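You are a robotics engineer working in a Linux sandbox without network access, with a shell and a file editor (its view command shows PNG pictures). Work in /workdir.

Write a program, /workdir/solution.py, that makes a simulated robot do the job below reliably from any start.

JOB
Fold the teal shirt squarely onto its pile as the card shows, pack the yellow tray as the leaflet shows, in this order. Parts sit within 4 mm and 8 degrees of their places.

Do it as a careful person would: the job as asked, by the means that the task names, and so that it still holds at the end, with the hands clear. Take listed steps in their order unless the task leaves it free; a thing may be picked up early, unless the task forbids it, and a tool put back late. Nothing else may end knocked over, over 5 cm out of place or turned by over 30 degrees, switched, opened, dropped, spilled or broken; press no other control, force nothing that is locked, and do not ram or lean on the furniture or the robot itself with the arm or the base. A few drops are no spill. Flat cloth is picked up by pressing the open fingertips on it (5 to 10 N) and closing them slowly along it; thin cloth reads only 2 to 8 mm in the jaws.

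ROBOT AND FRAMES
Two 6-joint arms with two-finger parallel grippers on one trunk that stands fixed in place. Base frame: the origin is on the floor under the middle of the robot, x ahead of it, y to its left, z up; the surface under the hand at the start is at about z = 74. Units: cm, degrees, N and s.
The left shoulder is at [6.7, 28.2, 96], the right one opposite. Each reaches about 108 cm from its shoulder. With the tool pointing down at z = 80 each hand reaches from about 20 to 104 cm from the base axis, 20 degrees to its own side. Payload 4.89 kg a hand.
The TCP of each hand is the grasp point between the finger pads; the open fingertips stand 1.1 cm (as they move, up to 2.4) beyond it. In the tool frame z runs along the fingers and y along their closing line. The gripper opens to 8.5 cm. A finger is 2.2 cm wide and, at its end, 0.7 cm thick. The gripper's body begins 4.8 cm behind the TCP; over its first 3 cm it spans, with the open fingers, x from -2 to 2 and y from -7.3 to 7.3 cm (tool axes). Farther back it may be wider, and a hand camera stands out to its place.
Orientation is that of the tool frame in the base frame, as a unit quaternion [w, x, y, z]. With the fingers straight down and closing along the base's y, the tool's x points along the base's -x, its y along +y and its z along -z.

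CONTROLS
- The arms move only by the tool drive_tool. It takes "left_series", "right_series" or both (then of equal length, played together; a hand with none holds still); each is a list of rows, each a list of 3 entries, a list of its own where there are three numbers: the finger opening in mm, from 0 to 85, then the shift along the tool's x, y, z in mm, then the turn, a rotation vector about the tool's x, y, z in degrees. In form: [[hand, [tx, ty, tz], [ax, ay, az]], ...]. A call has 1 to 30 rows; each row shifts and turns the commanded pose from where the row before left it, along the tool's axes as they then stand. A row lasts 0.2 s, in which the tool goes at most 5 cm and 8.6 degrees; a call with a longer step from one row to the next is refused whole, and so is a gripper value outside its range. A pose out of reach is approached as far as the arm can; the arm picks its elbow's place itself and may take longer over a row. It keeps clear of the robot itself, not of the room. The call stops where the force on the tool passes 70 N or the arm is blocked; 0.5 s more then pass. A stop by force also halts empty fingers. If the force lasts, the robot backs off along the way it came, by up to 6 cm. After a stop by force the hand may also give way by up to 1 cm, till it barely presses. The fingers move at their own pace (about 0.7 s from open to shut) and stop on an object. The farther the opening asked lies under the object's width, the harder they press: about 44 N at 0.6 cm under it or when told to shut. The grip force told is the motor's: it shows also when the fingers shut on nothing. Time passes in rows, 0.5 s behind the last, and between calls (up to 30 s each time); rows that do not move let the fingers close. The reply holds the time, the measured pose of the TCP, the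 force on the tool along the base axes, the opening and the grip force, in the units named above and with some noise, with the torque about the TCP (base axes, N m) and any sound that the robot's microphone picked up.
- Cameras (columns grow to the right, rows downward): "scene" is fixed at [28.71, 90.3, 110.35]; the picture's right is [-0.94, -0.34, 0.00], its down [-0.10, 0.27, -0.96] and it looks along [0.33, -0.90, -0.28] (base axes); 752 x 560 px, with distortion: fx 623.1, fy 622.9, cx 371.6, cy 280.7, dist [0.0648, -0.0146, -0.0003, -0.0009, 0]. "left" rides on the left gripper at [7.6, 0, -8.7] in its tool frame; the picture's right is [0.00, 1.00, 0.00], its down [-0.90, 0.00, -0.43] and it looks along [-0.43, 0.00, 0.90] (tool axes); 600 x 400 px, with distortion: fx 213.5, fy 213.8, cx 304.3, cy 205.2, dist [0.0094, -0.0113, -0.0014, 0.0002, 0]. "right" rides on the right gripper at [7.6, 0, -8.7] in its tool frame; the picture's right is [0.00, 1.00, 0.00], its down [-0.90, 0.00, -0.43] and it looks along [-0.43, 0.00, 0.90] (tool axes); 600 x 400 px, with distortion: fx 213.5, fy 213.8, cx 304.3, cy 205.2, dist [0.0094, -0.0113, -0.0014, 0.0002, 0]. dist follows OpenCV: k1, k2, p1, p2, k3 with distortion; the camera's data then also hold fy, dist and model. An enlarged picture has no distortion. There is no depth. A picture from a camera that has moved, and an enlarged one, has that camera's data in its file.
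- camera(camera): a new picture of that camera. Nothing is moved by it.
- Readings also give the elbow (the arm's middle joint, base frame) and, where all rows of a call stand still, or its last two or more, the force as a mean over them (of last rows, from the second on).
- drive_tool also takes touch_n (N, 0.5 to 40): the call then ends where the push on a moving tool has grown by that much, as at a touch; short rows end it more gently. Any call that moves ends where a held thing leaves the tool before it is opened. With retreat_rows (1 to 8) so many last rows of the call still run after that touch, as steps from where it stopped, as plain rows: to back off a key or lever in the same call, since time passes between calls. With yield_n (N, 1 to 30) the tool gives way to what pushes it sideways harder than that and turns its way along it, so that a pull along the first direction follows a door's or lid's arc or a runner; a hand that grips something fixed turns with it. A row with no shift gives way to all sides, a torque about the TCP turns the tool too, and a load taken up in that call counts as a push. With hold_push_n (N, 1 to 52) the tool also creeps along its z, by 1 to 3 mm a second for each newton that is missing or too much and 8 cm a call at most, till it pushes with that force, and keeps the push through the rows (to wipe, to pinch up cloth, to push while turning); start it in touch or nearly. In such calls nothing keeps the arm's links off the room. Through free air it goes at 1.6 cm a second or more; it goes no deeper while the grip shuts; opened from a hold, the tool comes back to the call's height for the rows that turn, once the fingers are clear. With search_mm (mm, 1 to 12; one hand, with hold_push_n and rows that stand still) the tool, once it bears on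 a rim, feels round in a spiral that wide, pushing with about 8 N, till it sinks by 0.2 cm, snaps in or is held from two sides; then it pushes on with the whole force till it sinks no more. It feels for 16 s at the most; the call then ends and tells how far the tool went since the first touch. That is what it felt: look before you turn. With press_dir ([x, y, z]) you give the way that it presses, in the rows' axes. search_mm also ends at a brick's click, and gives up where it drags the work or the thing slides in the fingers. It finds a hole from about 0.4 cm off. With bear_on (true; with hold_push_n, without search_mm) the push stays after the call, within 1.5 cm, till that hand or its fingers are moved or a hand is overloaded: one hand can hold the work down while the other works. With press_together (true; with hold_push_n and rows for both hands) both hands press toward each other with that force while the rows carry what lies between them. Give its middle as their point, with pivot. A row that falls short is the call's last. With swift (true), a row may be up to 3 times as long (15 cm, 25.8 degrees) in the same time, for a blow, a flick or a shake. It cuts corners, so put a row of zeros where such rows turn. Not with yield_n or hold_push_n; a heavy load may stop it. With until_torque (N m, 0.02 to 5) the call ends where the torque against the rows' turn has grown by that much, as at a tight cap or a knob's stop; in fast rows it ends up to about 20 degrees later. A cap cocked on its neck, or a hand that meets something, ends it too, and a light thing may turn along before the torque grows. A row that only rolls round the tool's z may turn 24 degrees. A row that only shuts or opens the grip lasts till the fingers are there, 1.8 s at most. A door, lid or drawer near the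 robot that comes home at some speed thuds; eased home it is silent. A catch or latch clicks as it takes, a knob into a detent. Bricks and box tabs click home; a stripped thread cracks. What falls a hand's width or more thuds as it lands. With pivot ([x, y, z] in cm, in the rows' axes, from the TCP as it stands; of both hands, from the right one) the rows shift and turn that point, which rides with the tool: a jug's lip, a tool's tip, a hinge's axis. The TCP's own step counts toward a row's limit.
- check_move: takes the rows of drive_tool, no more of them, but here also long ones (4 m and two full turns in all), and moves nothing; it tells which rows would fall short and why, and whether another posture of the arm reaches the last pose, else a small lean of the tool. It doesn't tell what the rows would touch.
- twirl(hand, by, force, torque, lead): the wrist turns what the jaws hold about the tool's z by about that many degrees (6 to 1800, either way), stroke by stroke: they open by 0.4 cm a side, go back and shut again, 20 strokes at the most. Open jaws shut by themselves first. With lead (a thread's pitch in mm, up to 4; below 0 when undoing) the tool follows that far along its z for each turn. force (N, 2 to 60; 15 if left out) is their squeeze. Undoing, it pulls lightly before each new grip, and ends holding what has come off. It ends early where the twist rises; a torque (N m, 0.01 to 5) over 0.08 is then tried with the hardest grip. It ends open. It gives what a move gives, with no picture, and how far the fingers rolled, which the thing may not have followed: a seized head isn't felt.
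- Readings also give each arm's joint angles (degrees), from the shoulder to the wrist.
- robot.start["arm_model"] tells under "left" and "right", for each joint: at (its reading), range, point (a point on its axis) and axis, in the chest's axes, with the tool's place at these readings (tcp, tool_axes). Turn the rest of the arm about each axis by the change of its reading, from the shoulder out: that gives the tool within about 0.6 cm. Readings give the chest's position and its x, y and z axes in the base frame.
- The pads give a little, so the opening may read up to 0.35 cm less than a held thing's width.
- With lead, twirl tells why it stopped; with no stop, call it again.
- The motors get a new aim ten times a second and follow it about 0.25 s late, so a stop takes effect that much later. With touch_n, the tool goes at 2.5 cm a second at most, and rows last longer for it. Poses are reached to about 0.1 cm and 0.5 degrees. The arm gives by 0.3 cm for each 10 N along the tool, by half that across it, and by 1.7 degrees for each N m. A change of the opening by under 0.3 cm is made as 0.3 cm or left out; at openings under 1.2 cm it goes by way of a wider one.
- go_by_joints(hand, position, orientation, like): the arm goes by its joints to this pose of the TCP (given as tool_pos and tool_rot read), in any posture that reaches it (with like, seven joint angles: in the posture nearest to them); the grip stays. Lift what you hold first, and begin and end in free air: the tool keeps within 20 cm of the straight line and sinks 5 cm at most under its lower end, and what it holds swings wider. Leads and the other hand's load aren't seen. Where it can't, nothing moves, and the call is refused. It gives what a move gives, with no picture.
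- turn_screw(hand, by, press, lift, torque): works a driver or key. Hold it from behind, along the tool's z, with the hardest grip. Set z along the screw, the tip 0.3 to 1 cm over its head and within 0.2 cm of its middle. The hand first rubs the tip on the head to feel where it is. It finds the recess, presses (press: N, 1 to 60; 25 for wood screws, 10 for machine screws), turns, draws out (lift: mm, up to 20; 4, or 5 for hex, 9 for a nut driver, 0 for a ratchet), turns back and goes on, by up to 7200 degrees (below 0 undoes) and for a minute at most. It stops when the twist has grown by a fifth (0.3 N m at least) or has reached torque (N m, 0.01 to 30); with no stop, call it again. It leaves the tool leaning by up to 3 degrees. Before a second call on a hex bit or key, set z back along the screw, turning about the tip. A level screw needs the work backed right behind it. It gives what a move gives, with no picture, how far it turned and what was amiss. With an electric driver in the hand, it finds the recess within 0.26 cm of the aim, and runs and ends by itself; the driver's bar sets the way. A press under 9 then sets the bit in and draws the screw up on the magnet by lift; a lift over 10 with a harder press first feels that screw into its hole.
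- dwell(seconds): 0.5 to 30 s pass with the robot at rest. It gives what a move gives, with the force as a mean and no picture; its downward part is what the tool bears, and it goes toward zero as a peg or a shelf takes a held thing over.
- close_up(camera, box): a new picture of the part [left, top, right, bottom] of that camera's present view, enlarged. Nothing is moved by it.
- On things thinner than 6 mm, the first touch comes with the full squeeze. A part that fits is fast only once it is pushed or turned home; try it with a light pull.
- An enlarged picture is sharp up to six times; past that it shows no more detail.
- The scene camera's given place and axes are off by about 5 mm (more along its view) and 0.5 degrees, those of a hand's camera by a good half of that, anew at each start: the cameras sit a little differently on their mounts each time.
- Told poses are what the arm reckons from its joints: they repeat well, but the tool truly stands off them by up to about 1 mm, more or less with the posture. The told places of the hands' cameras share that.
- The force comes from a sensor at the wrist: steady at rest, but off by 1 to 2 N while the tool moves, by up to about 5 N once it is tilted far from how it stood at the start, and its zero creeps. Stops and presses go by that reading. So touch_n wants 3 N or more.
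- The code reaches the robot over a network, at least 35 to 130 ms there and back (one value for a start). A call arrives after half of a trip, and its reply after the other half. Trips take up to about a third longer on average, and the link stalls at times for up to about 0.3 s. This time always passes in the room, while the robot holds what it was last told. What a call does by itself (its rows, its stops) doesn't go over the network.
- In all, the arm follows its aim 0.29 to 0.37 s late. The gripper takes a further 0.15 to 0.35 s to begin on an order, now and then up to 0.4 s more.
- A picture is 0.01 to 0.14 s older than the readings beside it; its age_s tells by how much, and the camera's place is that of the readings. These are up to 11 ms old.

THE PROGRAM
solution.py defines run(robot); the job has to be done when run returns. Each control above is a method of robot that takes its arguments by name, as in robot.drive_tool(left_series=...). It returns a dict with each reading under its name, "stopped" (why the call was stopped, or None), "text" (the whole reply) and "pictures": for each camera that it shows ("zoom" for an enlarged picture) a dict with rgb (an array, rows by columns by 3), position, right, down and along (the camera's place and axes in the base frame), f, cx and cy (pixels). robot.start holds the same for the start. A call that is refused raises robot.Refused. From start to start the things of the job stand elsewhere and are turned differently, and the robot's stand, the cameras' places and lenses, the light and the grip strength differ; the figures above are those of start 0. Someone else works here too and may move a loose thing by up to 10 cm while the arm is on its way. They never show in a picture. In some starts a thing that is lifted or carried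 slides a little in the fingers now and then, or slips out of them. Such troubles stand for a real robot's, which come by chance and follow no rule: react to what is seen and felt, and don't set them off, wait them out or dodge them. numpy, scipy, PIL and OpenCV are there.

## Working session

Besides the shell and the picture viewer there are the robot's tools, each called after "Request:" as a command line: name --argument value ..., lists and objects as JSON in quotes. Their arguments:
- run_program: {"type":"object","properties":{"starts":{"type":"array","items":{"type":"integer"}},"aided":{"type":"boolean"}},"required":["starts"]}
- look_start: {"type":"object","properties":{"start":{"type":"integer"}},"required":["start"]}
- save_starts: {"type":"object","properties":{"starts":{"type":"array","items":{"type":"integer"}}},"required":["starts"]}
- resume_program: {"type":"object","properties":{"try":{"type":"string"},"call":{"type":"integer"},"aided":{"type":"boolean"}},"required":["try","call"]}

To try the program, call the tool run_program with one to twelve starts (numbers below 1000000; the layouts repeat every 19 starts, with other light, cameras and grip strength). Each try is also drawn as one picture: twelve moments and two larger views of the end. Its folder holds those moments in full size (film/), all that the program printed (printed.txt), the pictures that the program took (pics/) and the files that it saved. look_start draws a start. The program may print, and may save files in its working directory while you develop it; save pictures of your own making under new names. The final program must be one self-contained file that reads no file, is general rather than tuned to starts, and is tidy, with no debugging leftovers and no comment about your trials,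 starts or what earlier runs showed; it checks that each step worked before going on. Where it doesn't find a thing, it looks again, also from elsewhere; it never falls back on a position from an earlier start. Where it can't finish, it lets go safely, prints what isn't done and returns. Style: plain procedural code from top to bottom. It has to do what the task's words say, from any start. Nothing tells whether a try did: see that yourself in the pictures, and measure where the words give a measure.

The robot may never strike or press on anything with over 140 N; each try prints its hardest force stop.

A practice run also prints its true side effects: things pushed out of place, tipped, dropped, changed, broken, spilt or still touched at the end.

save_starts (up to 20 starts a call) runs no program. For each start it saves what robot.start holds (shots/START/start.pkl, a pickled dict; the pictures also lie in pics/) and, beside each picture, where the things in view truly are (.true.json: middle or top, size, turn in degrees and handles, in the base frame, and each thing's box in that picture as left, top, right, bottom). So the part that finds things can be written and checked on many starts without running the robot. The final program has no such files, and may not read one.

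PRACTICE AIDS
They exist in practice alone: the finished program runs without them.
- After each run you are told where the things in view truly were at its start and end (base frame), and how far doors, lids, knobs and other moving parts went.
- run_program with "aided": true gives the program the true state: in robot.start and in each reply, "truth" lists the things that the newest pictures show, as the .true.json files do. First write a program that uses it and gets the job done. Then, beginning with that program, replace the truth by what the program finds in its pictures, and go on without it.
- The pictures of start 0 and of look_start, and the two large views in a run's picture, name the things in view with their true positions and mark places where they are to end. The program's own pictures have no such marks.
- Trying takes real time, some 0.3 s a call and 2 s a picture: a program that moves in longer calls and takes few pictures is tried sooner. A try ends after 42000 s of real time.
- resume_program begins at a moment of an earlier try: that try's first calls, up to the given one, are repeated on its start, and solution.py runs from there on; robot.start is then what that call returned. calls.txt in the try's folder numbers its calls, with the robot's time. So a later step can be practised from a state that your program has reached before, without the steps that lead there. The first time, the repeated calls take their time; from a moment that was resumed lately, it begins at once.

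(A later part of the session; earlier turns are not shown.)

View /workdir/tmp/m.png

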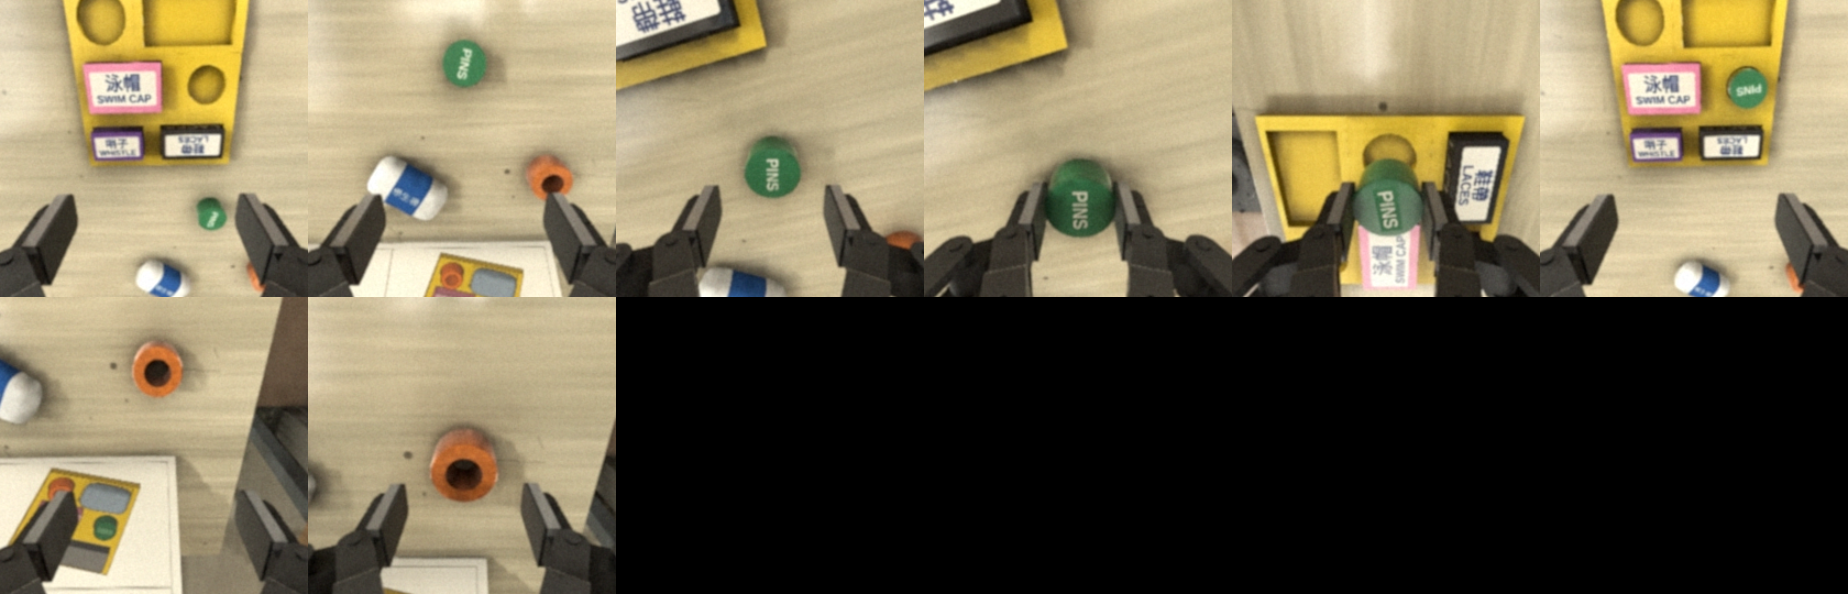

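```bash
cd /workdir; ls dev; wc -l dev/s1_core.py dev/s2_shirt.py dev/s3_tray.py dev/s4_run.py; cat dev/mk.sh; cat dev/s1_core.py
```

```text
base.py
cloth0.py
d.py
dbg.py
e1.py
e2.py
e3.py
e4.py
e5.py
e6.py
e7.py
f0.py
f1.py
fold.py
height.py
k.py
kin.py
lg.py
mk.sh
mkstack.py
mock.py
mont.py
off.py
packet.py
pics.py
rect.py
rect2.py
s1_core.py
s1_core_v2.py
s2_shirt.py
s3_tray.py
s3_tray_v1.py
s3_tray_v2.py
s3_tray_v3.py
s3a.py
s4_run.py
stack.py
t_roll.py
t_run1.py
t_run2.py
t_run3.py
t_shirt.py
t_stack.py
t_tray.py
v.py
view.py
  368 dev/s1_core.py
  364 dev/s2_shirt.py
  489 dev/s3_tray.py
   34 dev/s4_run.py
 1255 total
#!/bin/bash
# mk.sh files... : build a debugging solution.py
cd /workdir/dev
cat "$@" > ../solution.py
cat >> ../solution.py <<'EOT'

WRAP_RESULT = ['find_shirt','find_pile','pinch','check_sides','side_edge','measure_packet','check_stack','locate','pick','insert']
WRAP_ARGS = ['fold_side','fold_hem','slide_pile','take_packet','turn_over','set_aside','roll_over','survey','find_tray']
EOT
cat dbg.py >> ../solution.py
python3 -c "import ast;ast.parse(open('/workdir/solution.py').read())"
"""Fold the teal shirt onto its pile, then pack the yellow tray.

Lengths are in cm, angles in degrees and grip openings in mm. A place on the
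table is (x, y, heading); a waypoint of a hand is (position, axes, opening).
"""
from itertools import product

import cv2
import numpy as np
from scipy.optimize import least_squares
from scipy.spatial.transform import Rotation

TABLE = 74.0
TABLE_COLOUR = (150, 140, 115)
HANDS = ('left', 'right')
SIDE = {'left': 1, 'right': -1}
UP = np.array([0.0, 0.0, 1.0])
OPEN = 85.0
ARM_SPAN = 80.6

state = {}


# ---------------------------------------------------------------- geometry

def turn(axis, degrees):
    axis = np.asarray(axis, float)
    return Rotation.from_rotvec(axis / np.linalg.norm(axis) * np.radians(degrees)).as_matrix()


def upright(yaw=0.0, lean=0.0, toward=0.0):
    """Axes of a tool that points down, rolled by yaw and leaning toward a bearing."""
    bearing = np.radians(toward)
    return turn([np.sin(bearing), -np.cos(bearing), 0], lean) @ turn(UP, yaw) @ np.diag([-1.0, 1.0, -1.0])


def point(place, u, v, z=TABLE):
    """The point u ahead of a place and v to its left, at height z."""
    return np.array([place[0], place[1], z]) + turn(UP, place[2]) @ [u, v, 0.0]


def wrap(angle, period=360.0):
    return (angle + period / 2) % period - period / 2


def finger_length(opening):
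    """How far the fingertips stand beyond the TCP."""
    return 5.715 * np.sqrt(1 - (opening / 114.3 - 0.093) ** 2) - 3.24


def tip_at(position, axes, opening=0.0):
    return np.asarray(position, float) - axes[:, 2] * finger_length(opening), axes, opening


def reaches(hand, position, axes, opening=None):
    """Whether upper arm and forearm are long enough for this pose."""
    wrist = position - axes[:, 2] * 24.2 - [6.0, 42.0 * SIDE[hand], 96.0]
    bearing = np.arctan2(wrist[1], wrist[0]) + SIDE[hand] * np.arcsin(min(1.0, 13.4 / np.hypot(*wrist[:2])))
    ahead = np.array([np.cos(bearing), np.sin(bearing), 0.0])
    link = np.cross(axes[:, 2], np.cross(UP, ahead))
    forearm_end = wrist - 10.0 * link / np.linalg.norm(link)
    return np.hypot(forearm_end @ ahead, forearm_end[2]) < ARM_SPAN


# ------------------------------------------------------------------ motion

def call(control, **arguments):
    reply = getattr(state['robot'], control)(**arguments)
    state['now'].update(reply)
    return reply


def pose(hand):
    w, x, y, z = state['now'][hand + '_tool_rot']
    return np.array(state['now'][hand + '_tool_pos'], float), Rotation.from_quat([x, y, z, w]).as_matrix()


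def opening_of(hand):
    return 10.0 * state['now'][hand + '_opening']


def rows_for(paths, step):
    """Cut the hands' paths into rows that drive_tool takes, keeping them in step."""
    here = {hand: pose(hand) + (state['grip'][hand],) for hand in paths}
    rows = {hand: [] for hand in paths}
    for index in range(max(map(len, paths.values()))):
        goals = {hand: path[min(index, len(path) - 1)] for hand, path in paths.items()}
        shifts = {hand: goals[hand][0] - here[hand][0] for hand in paths}
        turns = {hand: Rotation.from_matrix(here[hand][1].T @ goals[hand][1]).as_rotvec() for hand in paths}
        count = int(np.ceil(max([1.0] + [np.linalg.norm(shift) / step for shift in shifts.values()]
                                + [np.degrees(np.linalg.norm(vector)) / 8.5 for vector in turns.values()])))
        for hand in paths:
            _, axes, opening = here[hand]
            for row in range(count):
                current = axes @ Rotation.from_rotvec(turns[hand] * row / count).as_matrix()
                rows[hand].append([float(opening + (goals[hand][2] - opening) * (row + 1) / count),
                                   (current.T @ shifts[hand] * 10 / count).tolist(),
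                                   np.degrees(turns[hand] / count).tolist()])
        here = goals
    return rows


def drive(paths, step=4.8, **options):
    """Play the paths; returns the last reply, however it ended."""
    rows = rows_for(paths, step)
    for first in range(0, max(map(len, rows.values())), 30):
        part = {hand: series[first:first + 30] for hand, series in rows.items()}
        reply = call('drive_tool', **{hand + '_series': series for hand, series in part.items()}, **options)
        for hand, series in part.items():
            state['grip'][hand] = series[-1][0]
        if reply['stopped'] or 'out of reach' in reply['text']:
            break
    return reply


def move(paths, step=4.8, **options):
    """Play the paths, which have to end where they were meant to."""
    reply = drive(paths, step, **options)
    for hand, path in paths.items():
        position, axes = pose(hand)
        off = np.linalg.norm(position - path[-1][0])
        twist = np.degrees(Rotation.from_matrix(axes.T @ path[-1][1]).magnitude())
        if off > (2.5 if options else 1.2) or twist > 6:
            raise RuntimeError(f'the {hand} hand did not arrive ({reply["stopped"] or "out of reach"})')


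def rest_pose(hand):
    return np.array([48.0, 34.0 * SIDE[hand], 100.0]), upright(), OPEN


def within_reach(hand, position, axes, opening):
    """The waypoint, drawn toward the hand's shoulder as far as the arm needs."""
    for _ in range(40):
        if reaches(hand, position, axes):
            break
        position = position + 0.01 * (np.array([6.0, 42.0 * SIDE[hand], position[2]]) - position)
    return position, axes, opening


def withdraw(*hands):
    """Raise the empty hands and take them to their own sides."""
    paths = {}
    for hand in hands:
        position, axes = pose(hand)
        raised = np.array([position[0], position[1], max(position[2], 89.0)])
        paths[hand] = [within_reach(hand, raised, axes, state['grip'][hand]), rest_pose(hand)]
    move(paths)


def make_way_for(hand):
    other = HANDS[hand == 'left']
    if np.linalg.norm(pose(other)[0] - rest_pose(other)[0]) > 2.0:
        withdraw(other)


def descend(paths, force, step=0.5):
    """Play the paths slowly till a hand touches something; returns how far the highest stayed over its goal."""
    drive(paths, step, touch_n=force)
    return max(pose(hand)[0][2] - path[-1][0][2] for hand, path in paths.items())


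# ------------------------------------------------------------------ vision

def photograph(hand):
    """A picture by a hand's camera, with the tool's pose and the opening beside it."""
    picture = call('camera', camera=hand)['pictures'][hand]
    return dict(picture, hand=hand, tool=pose(hand), opening=opening_of(hand), rgb=picture['rgb'].astype(np.float32))


def camera_of(picture, mount=None):
    """Place and axes of a picture's camera, corrected for the error of its mount."""
    if mount is None:
        mount = state['mount'][picture['hand']]
    axes = np.column_stack([picture['right'], picture['down'], picture['along']])
    return picture['position'] + axes @ mount[:3], axes @ Rotation.from_rotvec(mount[3:], degrees=True).as_matrix()


def behind_fingers(picture, points):
    position, axes = picture['tool']
    eye = (picture['position'] - position) @ axes
    rays = (points - position) @ axes - eye
    hidden = np.zeros(points.shape[:-1], bool)
    for face in (1.5, -1.5):
        share = (face - eye[0]) / np.minimum(rays[..., 0], -1e-6)
        y, z = eye[1] + share * rays[..., 1], eye[2] + share * rays[..., 2]
        finger = (np.abs(y) > picture['opening'] / 20 - 0.2) & (z < finger_length(picture['opening']) + 0.3)
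        hidden |= (share < 1) & (np.abs(y) < 8.0) & (finger | (z < -3.0))
    return hidden


def sample(picture, points):
    """The colours that a picture shows at these points (a 2-D array of them); nan where it can't see them."""
    image = picture['rgb']
    position, axes = camera_of(picture)
    local = (points - position) @ axes
    depth = np.maximum(local[..., 2], 1e-3)
    x, y = np.clip(local[..., 0] / depth, -3, 3), np.clip(local[..., 1] / depth, -3, 3)
    k1, k2, p1, p2, k3 = picture['dist']
    r2 = x * x + y * y
    gain = 1 + k1 * r2 + k2 * r2 ** 2 + k3 * r2 ** 3
    column = picture['f'] * (x * gain + 2 * p1 * x * y + p2 * (r2 + 2 * x * x)) + picture['cx']
    row = picture['fy'] * (y * gain + p1 * (r2 + 2 * y * y) + 2 * p2 * x * y) + picture['cy']
    values = cv2.remap(image, column.astype(np.float32), row.astype(np.float32), cv2.INTER_LINEAR)
    outside = (r2 > 3.2) | (column < 2) | (row < 2) | (column > image.shape[1] - 3) | (row > image.shape[0] - 3)
    values[outside | behind_fingers(picture, points)] = np.nan
    return values


def grid(place, half_u, half_v, z, pitch):
    """A level grid of points round a place: rows run along its heading."""
    u, v = np.meshgrid(np.arange(-half_u, half_u + 1e-6, pitch), np.arange(-half_v, half_v + 1e-6, pitch), indexing='ij')
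    return np.stack([u, v, np.zeros_like(u)], -1) @ turn(UP, place[2]).T + [place[0], place[1], z]


def mirrored(half):
    """A whole outline, anticlockwise, from its left half listed from the front."""
    return np.array(list(half) + [(u, -v) for u, v in half[::-1] if v], float)


def rectangle(length, width):
    return mirrored([(length / 2, width / 2), (-length / 2, width / 2)])


def circle(diameter):
    angles = np.arange(16) * np.pi / 8
    return np.column_stack([np.cos(angles), np.sin(angles)]) * diameter / 2 / np.cos(np.pi / 16)


def outline_at(corners, place):
    return corners @ turn(UP, place[2])[:2, :2].T + [place[0], place[1]]


def along_outline(corners, pitch=0.7, margin=0.6):
    """Points on an outline, away from its corners, and the outward normals there."""
    points, normals = [], []
    for start, end in zip(corners, np.roll(corners, -1, 0)):
        length = np.linalg.norm(end - start)
        way = (end - start) / length
        count = max(1, int((length - 2 * margin) / pitch))
        for index in range(count):
            points.append(start + way * (length / 2 + (index - (count - 1) / 2) * pitch))
            normals.append((way[1], -way[0]))
    return np.array(points), np.array(normals)


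def tones(rgb):
    """Brightness and two hues, on a scale on which exposure and colour cast only add a constant."""
    return np.log(np.asarray(rgb, np.float32) + 12) @ np.float32([[0.12, 1.0, 0.5], [0.12, -1.0, 0.5], [0.12, 0.0, -1.0]])


def search(picture, layers, z, centre, halves, headings, pitch, ignored=()):
    """Where round a centre the picture best matches a thing painted in layers (outline, colour), and how well (up to 1).

    Whatever has one of the ignored colours counts as bare table.
    """
    radius = int(np.linalg.norm(layers[0][0], axis=1).max() / pitch) + 5
    points = grid((centre[0], centre[1], 0.0), halves[0] + radius * pitch, halves[1] + radius * pitch, z, pitch)
    scene = tones(sample(picture, points))
    whole = tones(picture['rgb'][::4, ::4])
    bare = np.linalg.norm((scene - np.median(whole, (0, 1)))[..., 1:], axis=-1) < 0.3
    if not bare.any():
        return np.array([centre[0], centre[1], 0.0]), 0.0
    scene = np.nan_to_num(scene - np.median(scene[bare], 0))
    palette = tones([colour for _, colour in layers] + [TABLE_COLOUR, *ignored]) - tones(TABLE_COLOUR)
    scene[np.linalg.norm(scene[:, :, None] - palette, axis=-1).argmin(-1) > len(layers)] = 0.0
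    allowed = np.pad(np.ones(np.subtract(points.shape[:2], 2 * radius), bool), radius)
    best = (np.array([centre[0], centre[1], 0.0]), 0.0)
    for heading in headings:
        painting = np.full((6 * radius + 3, 6 * radius + 3, 3), TABLE_COLOUR, np.uint8)
        for corners, colour in layers:
            polygon = 3 * (outline_at(corners, (0.0, 0.0, heading))[:, ::-1] / pitch + radius) + 1
            cv2.fillPoly(painting, [np.round(polygon * 16).astype(np.int32)], colour, shift=4)
        painting = cv2.resize(painting, None, fx=1 / 3, fy=1 / 3, interpolation=cv2.INTER_AREA)
        window = cv2.dilate((painting != TABLE_COLOUR).any(-1).astype(np.float32), np.ones((3, 3)), iterations=3)
        window /= window.sum()
        model = cv2.GaussianBlur(tones(painting), (0, 0), 0.7)
        model -= (model * window[..., None]).sum((0, 1))
        spread = cv2.filter2D((scene ** 2).sum(-1), -1, window) - (cv2.filter2D(scene, -1, window) ** 2).sum(-1)
        shared = sum(cv2.filter2D(scene[..., k], -1, model[..., k] * window) for k in range(3))
        match = allowed * 2 * shared / (spread + ((model ** 2).sum(-1) * window).sum())
        peak = np.unravel_index(match.argmax(), match.shape)
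        if match[peak] > best[1]:
            best = (np.array([*points[peak][:2], heading]), float(match[peak]))
    return best


def edge_offsets(picture, tint, points, normals, reach):
    """How far out along each normal a tint (weights of red, green and blue) falls most steeply; nan where it doesn't."""
    steps = np.linspace(-reach, reach, 41)
    profiles = sample(picture, points[:, None] + normals[:, None] * steps[:, None]) @ tint
    seen = np.isfinite(profiles).all(1)
    fall = np.maximum(-np.gradient(cv2.GaussianBlur(np.nan_to_num(profiles), (0, 1), 1.5), axis=1), 0)
    peak = fall.argmax(1)
    fall *= np.abs(np.arange(41) - peak[:, None]) < 10
    weights = np.maximum(fall - 0.4 * fall.max(1, keepdims=True), 0)
    offsets = weights @ steps / np.maximum(weights.sum(1), 1e-9)
    return np.where(seen & (fall.sum(1) > 15) & (peak > 2) & (peak < 38), offsets, np.nan)


def placed(outline, place):
    """An outline's points and normals in the base frame."""
    plane = turn(UP, place[2])[:, :2].T
    return outline[0] @ plane + [place[0], place[1], 0.0], outline[1] @ plane


def fit(pictures, tint, outline, heights, place, reaches_out, calibrate=False):
    """Fit an upright prism's outline to the edges of a tint; returns its place and the share of it that fits.

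    With calibrate, the error of the camera's mount is fitted too, which takes views from several sides.
    """
    hand = pictures[0]['hand']
    share = 0.0
    for reach in reaches_out:
        points, normals = placed(outline, place)
        sightings = []
        for picture in pictures:
            eye, axes = camera_of(picture)
            levels = np.where(((eye - points) * normals).sum(1) > 0, heights[0], heights[1])
            lifted = points + levels[:, None] * UP
            offsets = edge_offsets(picture, tint, lifted, normals, reach)
            found = np.flatnonzero(np.isfinite(offsets))
            sightings.append((picture, found, levels[found], (lifted + offsets[:, None] * normals - eye)[found] @ axes))
        if sum(len(found) for _, found, _, _ in sightings) < 10:
            return place, 0.0

        def misses(values):
            points, normals = placed(outline, values[:3])
            mount = values[4:] if calibrate else None
            parts = []
            for picture, found, levels, rays in sightings:
                eye, axes = camera_of(picture, mount)
                rays = rays @ axes.T
                hits = eye + rays * ((levels - eye[2]) / rays[:, 2])[:, None]
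                parts.append(((hits - points[found]) * normals[found]).sum(1) - values[3])
            return np.concatenate(parts + [0.01 * (values[:3] - place), 0.4 * values[3:]])

        result = least_squares(misses, np.r_[place, 0.0, state['mount'][hand] if calibrate else []],
                               loss='cauchy', f_scale=reach / 8)
        place = result.x[:3]
        fitting = np.concatenate([found for _, found, _, _ in sightings])[np.abs(result.fun[:-len(result.x)]) < reach / 2.5]
        share = len(set(fitting)) / len(points)
        if calibrate and share > 0.4:
            state['mount'][hand] = np.clip(result.x[4:], -1.2, 1.2)
    return place, share


def view_pose(hand, target, height, yaw=0.0, ahead=15.0):
    """A pose that shows a spot so many degrees ahead of the tool's z, leaning toward it where it lies far off."""
    bearing = np.degrees(np.arctan2(target[1] - 42.0 * SIDE[hand], target[0] - 6.0))
    for lean in range(0, 60, 3):
        axes = upright(yaw, lean, bearing)
        sight = axes @ turn([0, -1, 0], ahead)[:, 2]
        position = np.array([target[0], target[1], TABLE]) - sight * height - axes @ [7.6, 0.0, -8.7]
        if reaches(hand, position, axes):
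            break
    return position, axes, OPEN


def look(hand, target, height, yaw=0.0, ahead=15.0):
    make_way_for(hand)
    move({hand: [view_pose(hand, target, height, yaw, ahead)]})
    return photograph(hand)


def look_round(hand, target, height):
    """Pictures of a spot from several sides and heights."""
    return [look(hand, point((target[0], target[1], yaw), 0.0, aside), height * factor, yaw)
            for yaw, aside, factor in ((80, 4.0, 0.8), (0, 9.0, 1.2), (0, -9.0, 1.2), (-80, -4.0, 0.8))]
```

```bash
cd /workdir; cat dev/s2_shirt.py
```

```text
# --------------------------------------------------------------- the shirt

SHIRT_HALF = [(19.9, 0.0), (20.0, 2.2), (21.3, 5.4), (15.8, 17.4), (10.7, 25.9), (1.6, 20.5), (3.0, 16.6), (-23.2, 16.6)]
SHIRT = mirrored(SHIRT_HALF)
SHIRT_LEVELS = (TABLE + 0.2, TABLE + 0.3)
PILE = mirrored([(9.7, 0.0), (9.9, 2.2), (10.9, 5.2), (9.0, 8.9), (-8.5, 8.9), (-10.5, 8.2), (-11.1, 3.0)])
PILE_TOP = TABLE + 4.2
TEAL = (-1.0, 0.5, 0.5)
YELLOW = (0.5, 0.5, -1.0)
TEAL_COLOUR = (42, 112, 108)
SIDE_GRABS = ((10.2, 25.6), (-20.8, 16.6))
# Where each side is folded, at sleeve and hem. The second side relaxes at its shoulder when the shirt is turned over.
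FOLD_LINES = {1: (9.4, 9.7), -1: (8.9, 10.0)}
HOLD_V = 6.7


def find_shirt():
    """The spread shirt's place. Its outline, seen from several sides, also calibrates the right camera."""
    for target in ((68.0, -8.0), (78.0, 6.0), (60.0, -24.0), (80.0, -20.0)):
        picture = look('right', target, 56.0)
        place, match = search(picture, [(SHIRT, TEAL_COLOUR)], TABLE, target, (26.0, 30.0), range(-21, 22, 3), 0.6)
        if match < 0.6:
            continue
        pictures = [picture] + look_round('right', point(place, -6.0, -8.0), 36.0)
        place, share = fit(pictures, TEAL, along_outline(SHIRT), SHIRT_LEVELS, place, (2.0, 1.2, 1.0), True)
        if share > 0.6:
            return place
    raise RuntimeError('the spread shirt was not found')


def find_pile(near):
    """The place of the pile's top shirt, headed toward its collar."""
    for shift, height in ((0.0, 42.0), (-10.0, 52.0), (8.0, 52.0)):
        picture = look('right', (near[0], near[1] + shift), height)
        place, match = search(picture, [(PILE, TEAL_COLOUR)], PILE_TOP - 0.7, near, (15.0, 15.0), range(-45, 46, 3), 0.5)
        if match < 0.6:
            continue
        if np.hypot(place[0] - near[0], place[1] - near[1] - shift) > 4:
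            picture = look('right', place, 42.0)
        place, share = fit([picture], TEAL, along_outline(PILE), (TABLE + 1.0, PILE_TOP - 0.7), place, (2.0, 1.0))
        if share > 0.6:
            state['things']['pile'] = place
            return place
    raise RuntimeError('the pile was not found')


def outer_finger_at(position, axes, opening, inward):
    """The waypoint that puts the lowest corner of the outer finger at a position."""
    across = axes[:, 1] * np.sign(axes[:, 1] @ inward)
    return tip_at(position + across * (opening / 20 + 0.7) + UP * 0.75 * abs(axes[2, 0]), axes, opening)


def pinch(grabs):
    """Pinch edges of cloth; grabs holds for each hand: point on the edge, axes, way inward, depth.

    The inner finger rests on the cloth while the outer one sweeps the edge toward it.
    """
    approach, sweep = {}, {}
    for hand, (edge, axes, inward, depth) in grabs.items():
        width = 10 * (depth + 0.5) / np.sqrt(1 - axes[2, 1] ** 2)
        start = edge - inward * 1.2 + UP * (0.1 if abs(axes[2, 1]) > 0.15 else 0.4)
        end = start + inward * (depth - 0.4)
        approach[hand] = [outer_finger_at(start + UP * height, axes, width, inward) for height in (4.0, 0.8)]
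        sweep[hand] = [outer_finger_at(start, axes, width, inward)] * 4
        sweep[hand] += [outer_finger_at(start + (end - start) * share, axes, width + (9 - width) * share, inward)
                        for share in np.linspace(0, 1, 8)[1:]]
        sweep[hand] += [sweep[hand][-1][:2] + (0.0,)] * 4
    move({hand: path[:1] for hand, path in approach.items()})
    if descend({hand: path[1:] for hand, path in approach.items()}, 12) > 1.0:
        raise RuntimeError('something lies in the way of the fingers')
    move({hand: path[:1] for hand, path in sweep.items()})
    move({hand: path[1:] for hand, path in sweep.items()}, hold_push_n=7)
    return all(opening_of(hand) > 1.1 for hand in grabs)


def release(ways, slide=2.4):
    """Open the fingers while they slide out of the cloth, each hand along its way, and rise."""
    paths = {}
    for hand, way in ways.items():
        position, axes = pose(hand)
        paths[hand] = [within_reach(hand, position + way * out + UP * up, axes, opening) for out, up, opening in (
            (0.0, 0.0, 10.0), (0.6, 0.1, 24.0), (1.2, 0.2, 24.0), (slide, 0.5, 24.0), (slide + 0.3, 2.5, 24.0), (slide, 6.5, 24.0))]
    move(paths)


def take_edges(grabs):
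    """Pinch the edges, deeper if the fingers come up empty."""
    for extra in (0.0, 0.6, 1.2):
        if pinch({hand: grab[:3] + (grab[3] + extra,) for hand, grab in grabs.items()}):
            return
        release({hand: -grab[2] for hand, grab in grabs.items()})
    raise RuntimeError('the cloth could not be pinched')


def side_fold_plan(shirt, side, sleeve_hand, lean):
    """Grabs and arcs that lay one side of the shirt over its back."""
    axes = turn(UP, shirt[2]) @ upright(0.0, lean)
    inward = turn(UP, shirt[2]) @ [0.0, -side, 0.0]
    hem_hand = HANDS[sleeve_hand == 'left']
    slant = abs(axes[2, 0])
    grabs, arcs = {}, {}
    for hand, (u, edge), depth, line in zip((sleeve_hand, hem_hand), SIDE_GRABS, (2.8, 2.7), FOLD_LINES[side]):
        u += (1.6 * slant - 0.4) * (hand == sleeve_hand)
        grabs[hand] = (point(shirt, u, side * edge), axes, inward, depth)
        radius = edge - depth - line
        arcs[hand] = [tip_at(point(shirt, u, side * (line + (radius + 0.3) * np.cos(np.pi * share)),
                                   TABLE + 0.3 + 1.1 * share + 0.75 * slant + 0.55 * radius * np.sin(np.pi * share)), axes)
                      for share in np.linspace(0, 1, 17)[1:]]
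    return grabs, arcs


def fold_side(shirt, side):
    """Fold one side in, the hands leaning forward no more than their reach needs."""
    near_hand, far_hand = HANDS[::side]
    for lean, sleeve_hand in sorted([(lean, hand) for lean in range(0, 45, 2) for hand in HANDS],
                                    key=lambda option: option[0] + 7 * (option[1] == far_hand)):
        grabs, arcs = side_fold_plan(shirt, side, sleeve_hand, lean)
        if all(reaches(hand, *waypoint) for hand, arc in arcs.items() for waypoint in arc + [
                tip_at(grabs[hand][0] + UP * 7, grabs[hand][1]), tip_at(arc[-1][0] + grabs[hand][2] * 2.7 + UP * 2, arc[-1][1])]):
            break
    else:
        raise RuntimeError('the sleeve is out of reach')
    hem_hand = HANDS[sleeve_hand == 'left']
    over = {hand: [tip_at(grab[0] + grab[2] + UP * 9, grab[1], 42.0)] for hand, grab in grabs.items()}
    if sleeve_hand == near_hand:
        move(over)
    else:
        move({sleeve_hand: over[sleeve_hand]})
        move({hem_hand: over[hem_hand]})
    take_edges(grabs)
    move(arcs)
    release({hand: grab[2] for hand, grab in grabs.items()})
    if sleeve_hand == far_hand:
        withdraw(hem_hand)
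        withdraw(sleeve_hand)
    else:
        withdraw(*HANDS)


def cloth_edge(picture, place, start, end, z, reach=3.5):
    """How far the cloth's edge lies beyond a line in a place's frame, the cloth being on the line's left; nan if unseen."""
    points, normals = along_outline(np.array([start, end], float))
    points, normals = placed((points[:len(points) // 2], normals[:len(points) // 2]), place)
    offsets = edge_offsets(picture, TEAL, points + UP * z, normals, reach)
    return float(np.nanmedian(offsets)) if np.isfinite(offsets).mean() > 0.4 else np.nan


def side_edge(picture, shirt, side, u):
    """How far from the shirt's middle line the edge of a folded side runs, round u."""
    return 9.1 + cloth_edge(picture, shirt, (u + 5 * side, 9.1 * side), (u - 5 * side, 9.1 * side), TABLE + 0.6)


def check_sides(shirt, folded):
    """See that the folded sides lie along their lines; returns the shirt's place and their edges near hem and collar."""
    points, normals = along_outline(SHIRT)
    unmoved = np.all([points[:, 1] * side < 7.5 for side in folded], 0)
    for aside, height in ((0.0, 52.0), (-7.0, 46.0), (5.0, 46.0)):
        picture = look('right', point(shirt, -2.0, aside), height)
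        place, share = fit([picture], TEAL, (points[unmoved], normals[unmoved]), SHIRT_LEVELS, shirt, (2.0, 1.0))
        edges = np.array([[side_edge(picture, place, side, u) for u in (-17.0, 12.5)] for side in folded])
        if share > 0.4 and np.all(np.abs(edges - 8.8) < 3.0):
            withdraw('right')
            return place, edges
    raise RuntimeError('a side of the shirt did not stay folded')


def hem_arc(hand, strip, middles, shares, tilt):
    """Waypoints on the arc that takes a corner of the hem over to the collar."""
    axes = turn(UP, strip[2]) @ upright(-90 * SIDE[hand], 12, -90 * SIDE[hand])
    return [tip_at(point(strip, -1.95 - 18.55 * np.cos(np.pi * share), np.interp(share, (0.5, 0.9), middles) + 6.2 * SIDE[hand],
                         TABLE + 1.9 + 0.5 * share + 11 * np.sin(np.pi * share)),
                   turn(turn(UP, strip[2])[:, 1], tilt * max(0, 2 * share - 1)) @ axes) for share in shares]


def fold_hem(shirt, edges):
    """Draw the strip within easy reach and lay its hem just below the collar; returns the fold's place."""
    drag = float(np.clip(shirt[0] - 55.0, 8.0, 21.0))
    strip = np.r_[point(shirt, -drag, 0.0)[:2], shirt[2]]
    inward = turn(UP, shirt[2])[:, 0]
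    hem = (edges[0, 0] - edges[1, 0]) / 2
    grabs, paths = {}, {}
    for hand in HANDS:
        rising = hem_arc(hand, strip, (hem, hem), np.linspace(0.1, 0.5, 9), 0)
        grabs[hand] = (point(shirt, -23.2, hem + 6.2 * SIDE[hand]), rising[0][1], inward, 2.9)
        paths[hand] = [tip_at(grabs[hand][0] + inward * (2.6 - drag * share) + UP * min(3.0, 0.5 + 7.5 * share), rising[0][1])
                       for share in np.linspace(0, 1, 9)[1:]] + rising
    move({hand: [tip_at(grab[0] + [2.0, 5.0 * SIDE[hand], 12.0], grab[1], 42.0)] for hand, grab in grabs.items()})
    take_edges(grabs)
    move(paths)
    collar = np.nan_to_num(edges[1, 1] - side_edge(photograph('right'), strip, -1, 12.5))
    for hand in HANDS:
        for tilt in range(20, -30, -5):
            paths[hand] = hem_arc(hand, strip, (hem, collar), np.linspace(0.55, 1.0, 10), tilt)
            if all(reaches(hand, position + inward * 3.5, axes) for position, axes, _ in paths[hand]):
                break
    move(paths)
    release({hand: inward for hand in HANDS}, 3.2)
    withdraw(*HANDS)
    return np.r_[point(strip, -1.2, (hem + collar) / 2)[:2], shirt[2]]


def measure_packet(fold):
    """The middle of the folded packet's fold, headed toward its collar."""
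    z = TABLE + 1.3
    for aside, height in ((0.0, 38.0), (-5.0, 44.0), (5.0, 33.0)):
        picture = look('right', point(fold, 9.0, aside), height)
        for reach in (5.0, 2.0):
            left = [cloth_edge(picture, fold, (u + 3.5, 9.1), (u - 3.5, 9.1), z, reach) for u in (5.0, 14.0)]
            right = [cloth_edge(picture, fold, (u - 3.5, -9.1), (u + 3.5, -9.1), z, reach) for u in (5.0, 14.0)]
            near = cloth_edge(picture, fold, (0.0, 8.0), (0.0, -8.0), z, reach)
            middles = np.subtract(left, right) / 2
            slope = np.nan_to_num((middles[1] - middles[0]) / 9.0)
            fold = np.r_[point(fold, -np.nan_to_num(near), np.nan_to_num(middles[0] - 5.0 * slope))[:2], fold[2] + np.degrees(slope)]
        length = 22.8 + near + cloth_edge(picture, fold, (21.4, -3.0), (21.4, 3.0), TABLE + 0.5)
        if abs(18.2 + left[0] + right[0] - 18.0) < 2.5 and abs(length - 22.0) < 3.0:
            return fold
    raise RuntimeError('the folded shirt has not the size of those on its pile')


def holding(middle, heading, tilts, leans):
    """Waypoints of both hands on the corners of the fold. The left hand has the packet's right corner."""
    waypoints = {}
    for hand, tilt, lean in zip(HANDS, tilts, leans):
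        axes = turn(UP, heading) @ turn([0, -1, 0], tilt) @ turn([SIDE[hand], 0, 0], lean) @ upright(90.0)
        waypoints[hand] = tip_at(middle - turn(UP, heading)[:, 1] * HOLD_V * SIDE[hand], axes)
    return waypoints


def through(stations, pitch=3.6):
    """Paths of both hands through stations (x, y, z, heading, two tilts, two leans)."""
    paths = {hand: [] for hand in HANDS}
    for start, end in zip(stations, stations[1:]):
        start, end = np.array(start, float), np.array(end, float)
        swing = np.hypot(end[3] - start[3], np.abs(end[4:6] - start[4:6]).max())
        count = int(np.ceil(max(np.linalg.norm(end[:3] - start[:3]) / pitch, swing / 8.0)))
        for share in np.linspace(0, 1, count + 1)[1:]:
            station = start + (end - start) * share
            for hand, waypoint in holding(station[:3], station[3], station[4:6], station[6:]).items():
                paths[hand].append(waypoint)
    return paths


def laying_stations(pile, lean):
    """Stations that touch the hanging packet's collar down on the pile's and lay it toward the robot."""
    stations = []
    last_tilt = np.clip(4.0 * (55.0 - pile[0]), -15.0, 10.0)
    for share in np.linspace(0, 1, 12):
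        position = point(pile, 11.7 - 19.9 * share, 0.0, PILE_TOP + 1.8 + 20.0 * (1 - share) ** 0.85 * (1 + 0.25 * share))
        stations.append([*position, pile[2] - 180, -58 + (58 + last_tilt) * share, -40 + 25 * share, lean, 12])
    return [stations[0][:2] + [PILE_TOP + 23.5] + stations[0][3:]] + stations


def laying_lean(pile):
    """The least lean with which the left hand reaches over the whole pile, or None."""
    for lean in range(20, 37, 4):
        if all(reaches('left', position + UP, axes) for position, axes, _ in through(laying_stations(pile, lean))['left']):
            return lean
    return None


def slide_pile(pile, shift):
    """Push the pile sideways by its lowest shirt, with the tips of the open right hand."""
    side = np.sign(shift)
    axes = turn(UP, pile[2]) @ upright(-90 * side, 28, 90 * side)
    way = np.array([0.0, side, 0.0])
    contact = np.array([pile[0], pile[1], TABLE + 1.0]) - way * (8.9 + 1.0) / np.cos(np.radians(pile[2]))
    move({'right': [tip_at(contact - way * 3.5 + UP * 14, axes, OPEN), tip_at(contact - way * 3.0, axes, OPEN)]})
    move({'right': [tip_at(contact + way * abs(shift), axes, OPEN)]}, step=1.0)
    move({'right': [tip_at(contact + way * (abs(shift) - 3.0), axes, OPEN), tip_at(contact + way * (abs(shift) - 4.0) + UP * 14, axes, OPEN)]})


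def take_packet(fold):
    """Pinch the corners of the fold with crossed hands, so that a half turn uncrosses them."""
    inward = turn(UP, fold[2])[:, 0]
    corners = holding(point(fold, 0.0, 0.0), fold[2], (30, 24), (14, 6))
    grabs = {hand: (point(fold, 0.0, -HOLD_V * SIDE[hand]), corners[hand][1], inward, 2.8) for hand in HANDS}
    move({'right': [tip_at(grabs['right'][0] + UP * 10, grabs['right'][1], 45.0)]})
    take_edges({'right': grabs['right']})
    move({'right': through([[*point(fold, 2.4, 0.0, TABLE + 1.2), fold[2], 0, 24, 0, 6],
                            [*point(fold, 2.8, 0.0, TABLE + 3.0), fold[2], 0, -28, 0, 0]])['right']})
    move({'left': [tip_at(point(fold, -9.0, 16.0, TABLE + 8), grabs['left'][1], 45.0),
                   tip_at(point(fold, -6.0, -HOLD_V, TABLE + 5), grabs['left'][1], 45.0)]})
    take_edges({'left': grabs['left']})


def turn_over(fold, pile):
    """Lift the packet by its fold, give it a half turn and lay it front up on the pile."""
    lean = laying_lean(pile)
    laying = laying_stations(pile, lean)
    end, hanging = np.array(laying[0][:2]), laying[0][2]
    start = point(fold, 2.5, 0.0)
    clear = np.array([min(start[0], 56.0), min(start[1], -2.0)])
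    headings = np.interp([0.25, 0.5, 0.75], [0, 1], [fold[2], laying[0][3]])
    move(through([[*start[:2], TABLE + 2.0, fold[2], 30, -28, 14, 0],
                  [*start[:2], TABLE + 12, fold[2], 45, -25, 14, 4],
                  [*clear, TABLE + 23, fold[2] - 6, 56, -20, 14, 10],
                  [*clear, hanging - 2, headings[0], 35, -15, 16, 12],
                  [*(clear + 0.2 * (end - clear)), hanging, headings[1], 8, -15, 18, 12],
                  [*(clear + 0.6 * (end - clear)), hanging, headings[2], -25, -25, (18 + lean) / 2, 12]] + laying))
    release({hand: -turn(UP, pile[2])[:, 0] for hand in HANDS}, 3.6)
    withdraw('left')


def press_creases(pile):
    """Pat the shirt on the pile down along its folds with the right fingertips."""
    axes = upright(wrap(pile[2] + 90.0, 180.0))
    spots = [(5.0, 6.6), (-1.4, 6.6), (-7.2, 6.6), (-7.2, 0.0), (-7.2, -6.6), (-1.4, -6.6), (5.0, -6.6), (2.5, 0.0)]
    move({'right': [tip_at(point(pile, *spots[0], PILE_TOP + 11.0), axes, 40.0)]
          + [tip_at(point(pile, u, v, PILE_TOP + height), axes, 40.0) for u, v in spots for height in (4.8, 2.8, 1.5, 0.9, 0.9, 4.8)]})


def check_stack(pile):
    """Whether the shirt lies front up on the pile, with its edges on the pile's."""
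    z = PILE_TOP + 1.2
    for aside, height in ((0.0, 40.0), (-4.0, 48.0), (4.0, 34.0)):
        picture = look('right', point(pile, 0.0, aside), height)
        edges = [cloth_edge(picture, pile, start, end, z) for start, end in (
            ((9.9, -3.0), (9.9, 3.0)), ((7.0, 9.1), (0.0, 9.1)), ((-2.0, 9.1), (-9.0, 9.1)),
            ((-11.1, 7.0), (-11.1, -7.0)), ((-9.0, -9.1), (-2.0, -9.1)), ((0.0, -9.1), (7.0, -9.1)))]
        note('stack', edges)
        badge = sample(picture, grid(np.r_[point(pile, 1.0, -4.5)[:2], pile[2]], 5.0, 4.5, z, 0.25)) @ YELLOW
        if np.all(np.abs(edges) < 2.5) and np.mean(badge > 20) > 0.03:
            return True
    return False


def bring_pile_within_reach(pile):
    """Slide the pile to the left till the left hand reaches over it; returns its place."""
    for _ in range(4):
        if laying_lean(pile) is not None:
            return pile
        shift = next((shift for shift in range(2, 25) if laying_lean(pile + [0, shift - 1, 0]) is not None), 25)
        slide_pile(pile, shift)
        pile = find_pile(pile + [0, shift, 0])
    raise RuntimeError("the pile is out of the left hand's reach")


def fold_shirt():
    shirt = state['things']['shirt']
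    place, share = fit([look('right', shirt, 56.0)], TEAL, along_outline(SHIRT), SHIRT_LEVELS, shirt, (2.0, 1.0))
    note('again', place - shirt, share)
    if share < 0.5 or np.linalg.norm(place[:2] - shirt[:2]) > 0.8:
        shirt = find_shirt()
    withdraw(*HANDS)
    fold_side(shirt, 1)
    shirt, _ = check_sides(shirt, [1])
    fold_side(shirt, -1)
    shirt, edges = check_sides(shirt, [1, -1])
    fold = fold_hem(shirt, edges)
    home = find_pile(state['things']['pile'])
    pile = bring_pile_within_reach(home)
    fold = measure_packet(fold)
    take_packet(fold)
    turn_over(fold, pile)
    press_creases(pile)
    square = check_stack(pile)
    if pile[1] - home[1] > 1.0:
        slide_pile(pile, home[1] - pile[1])
    if not square:
        raise RuntimeError('the shirt does not lie squarely on its pile')
    state['things']['pile'] = home
    del state['things']['shirt']
```

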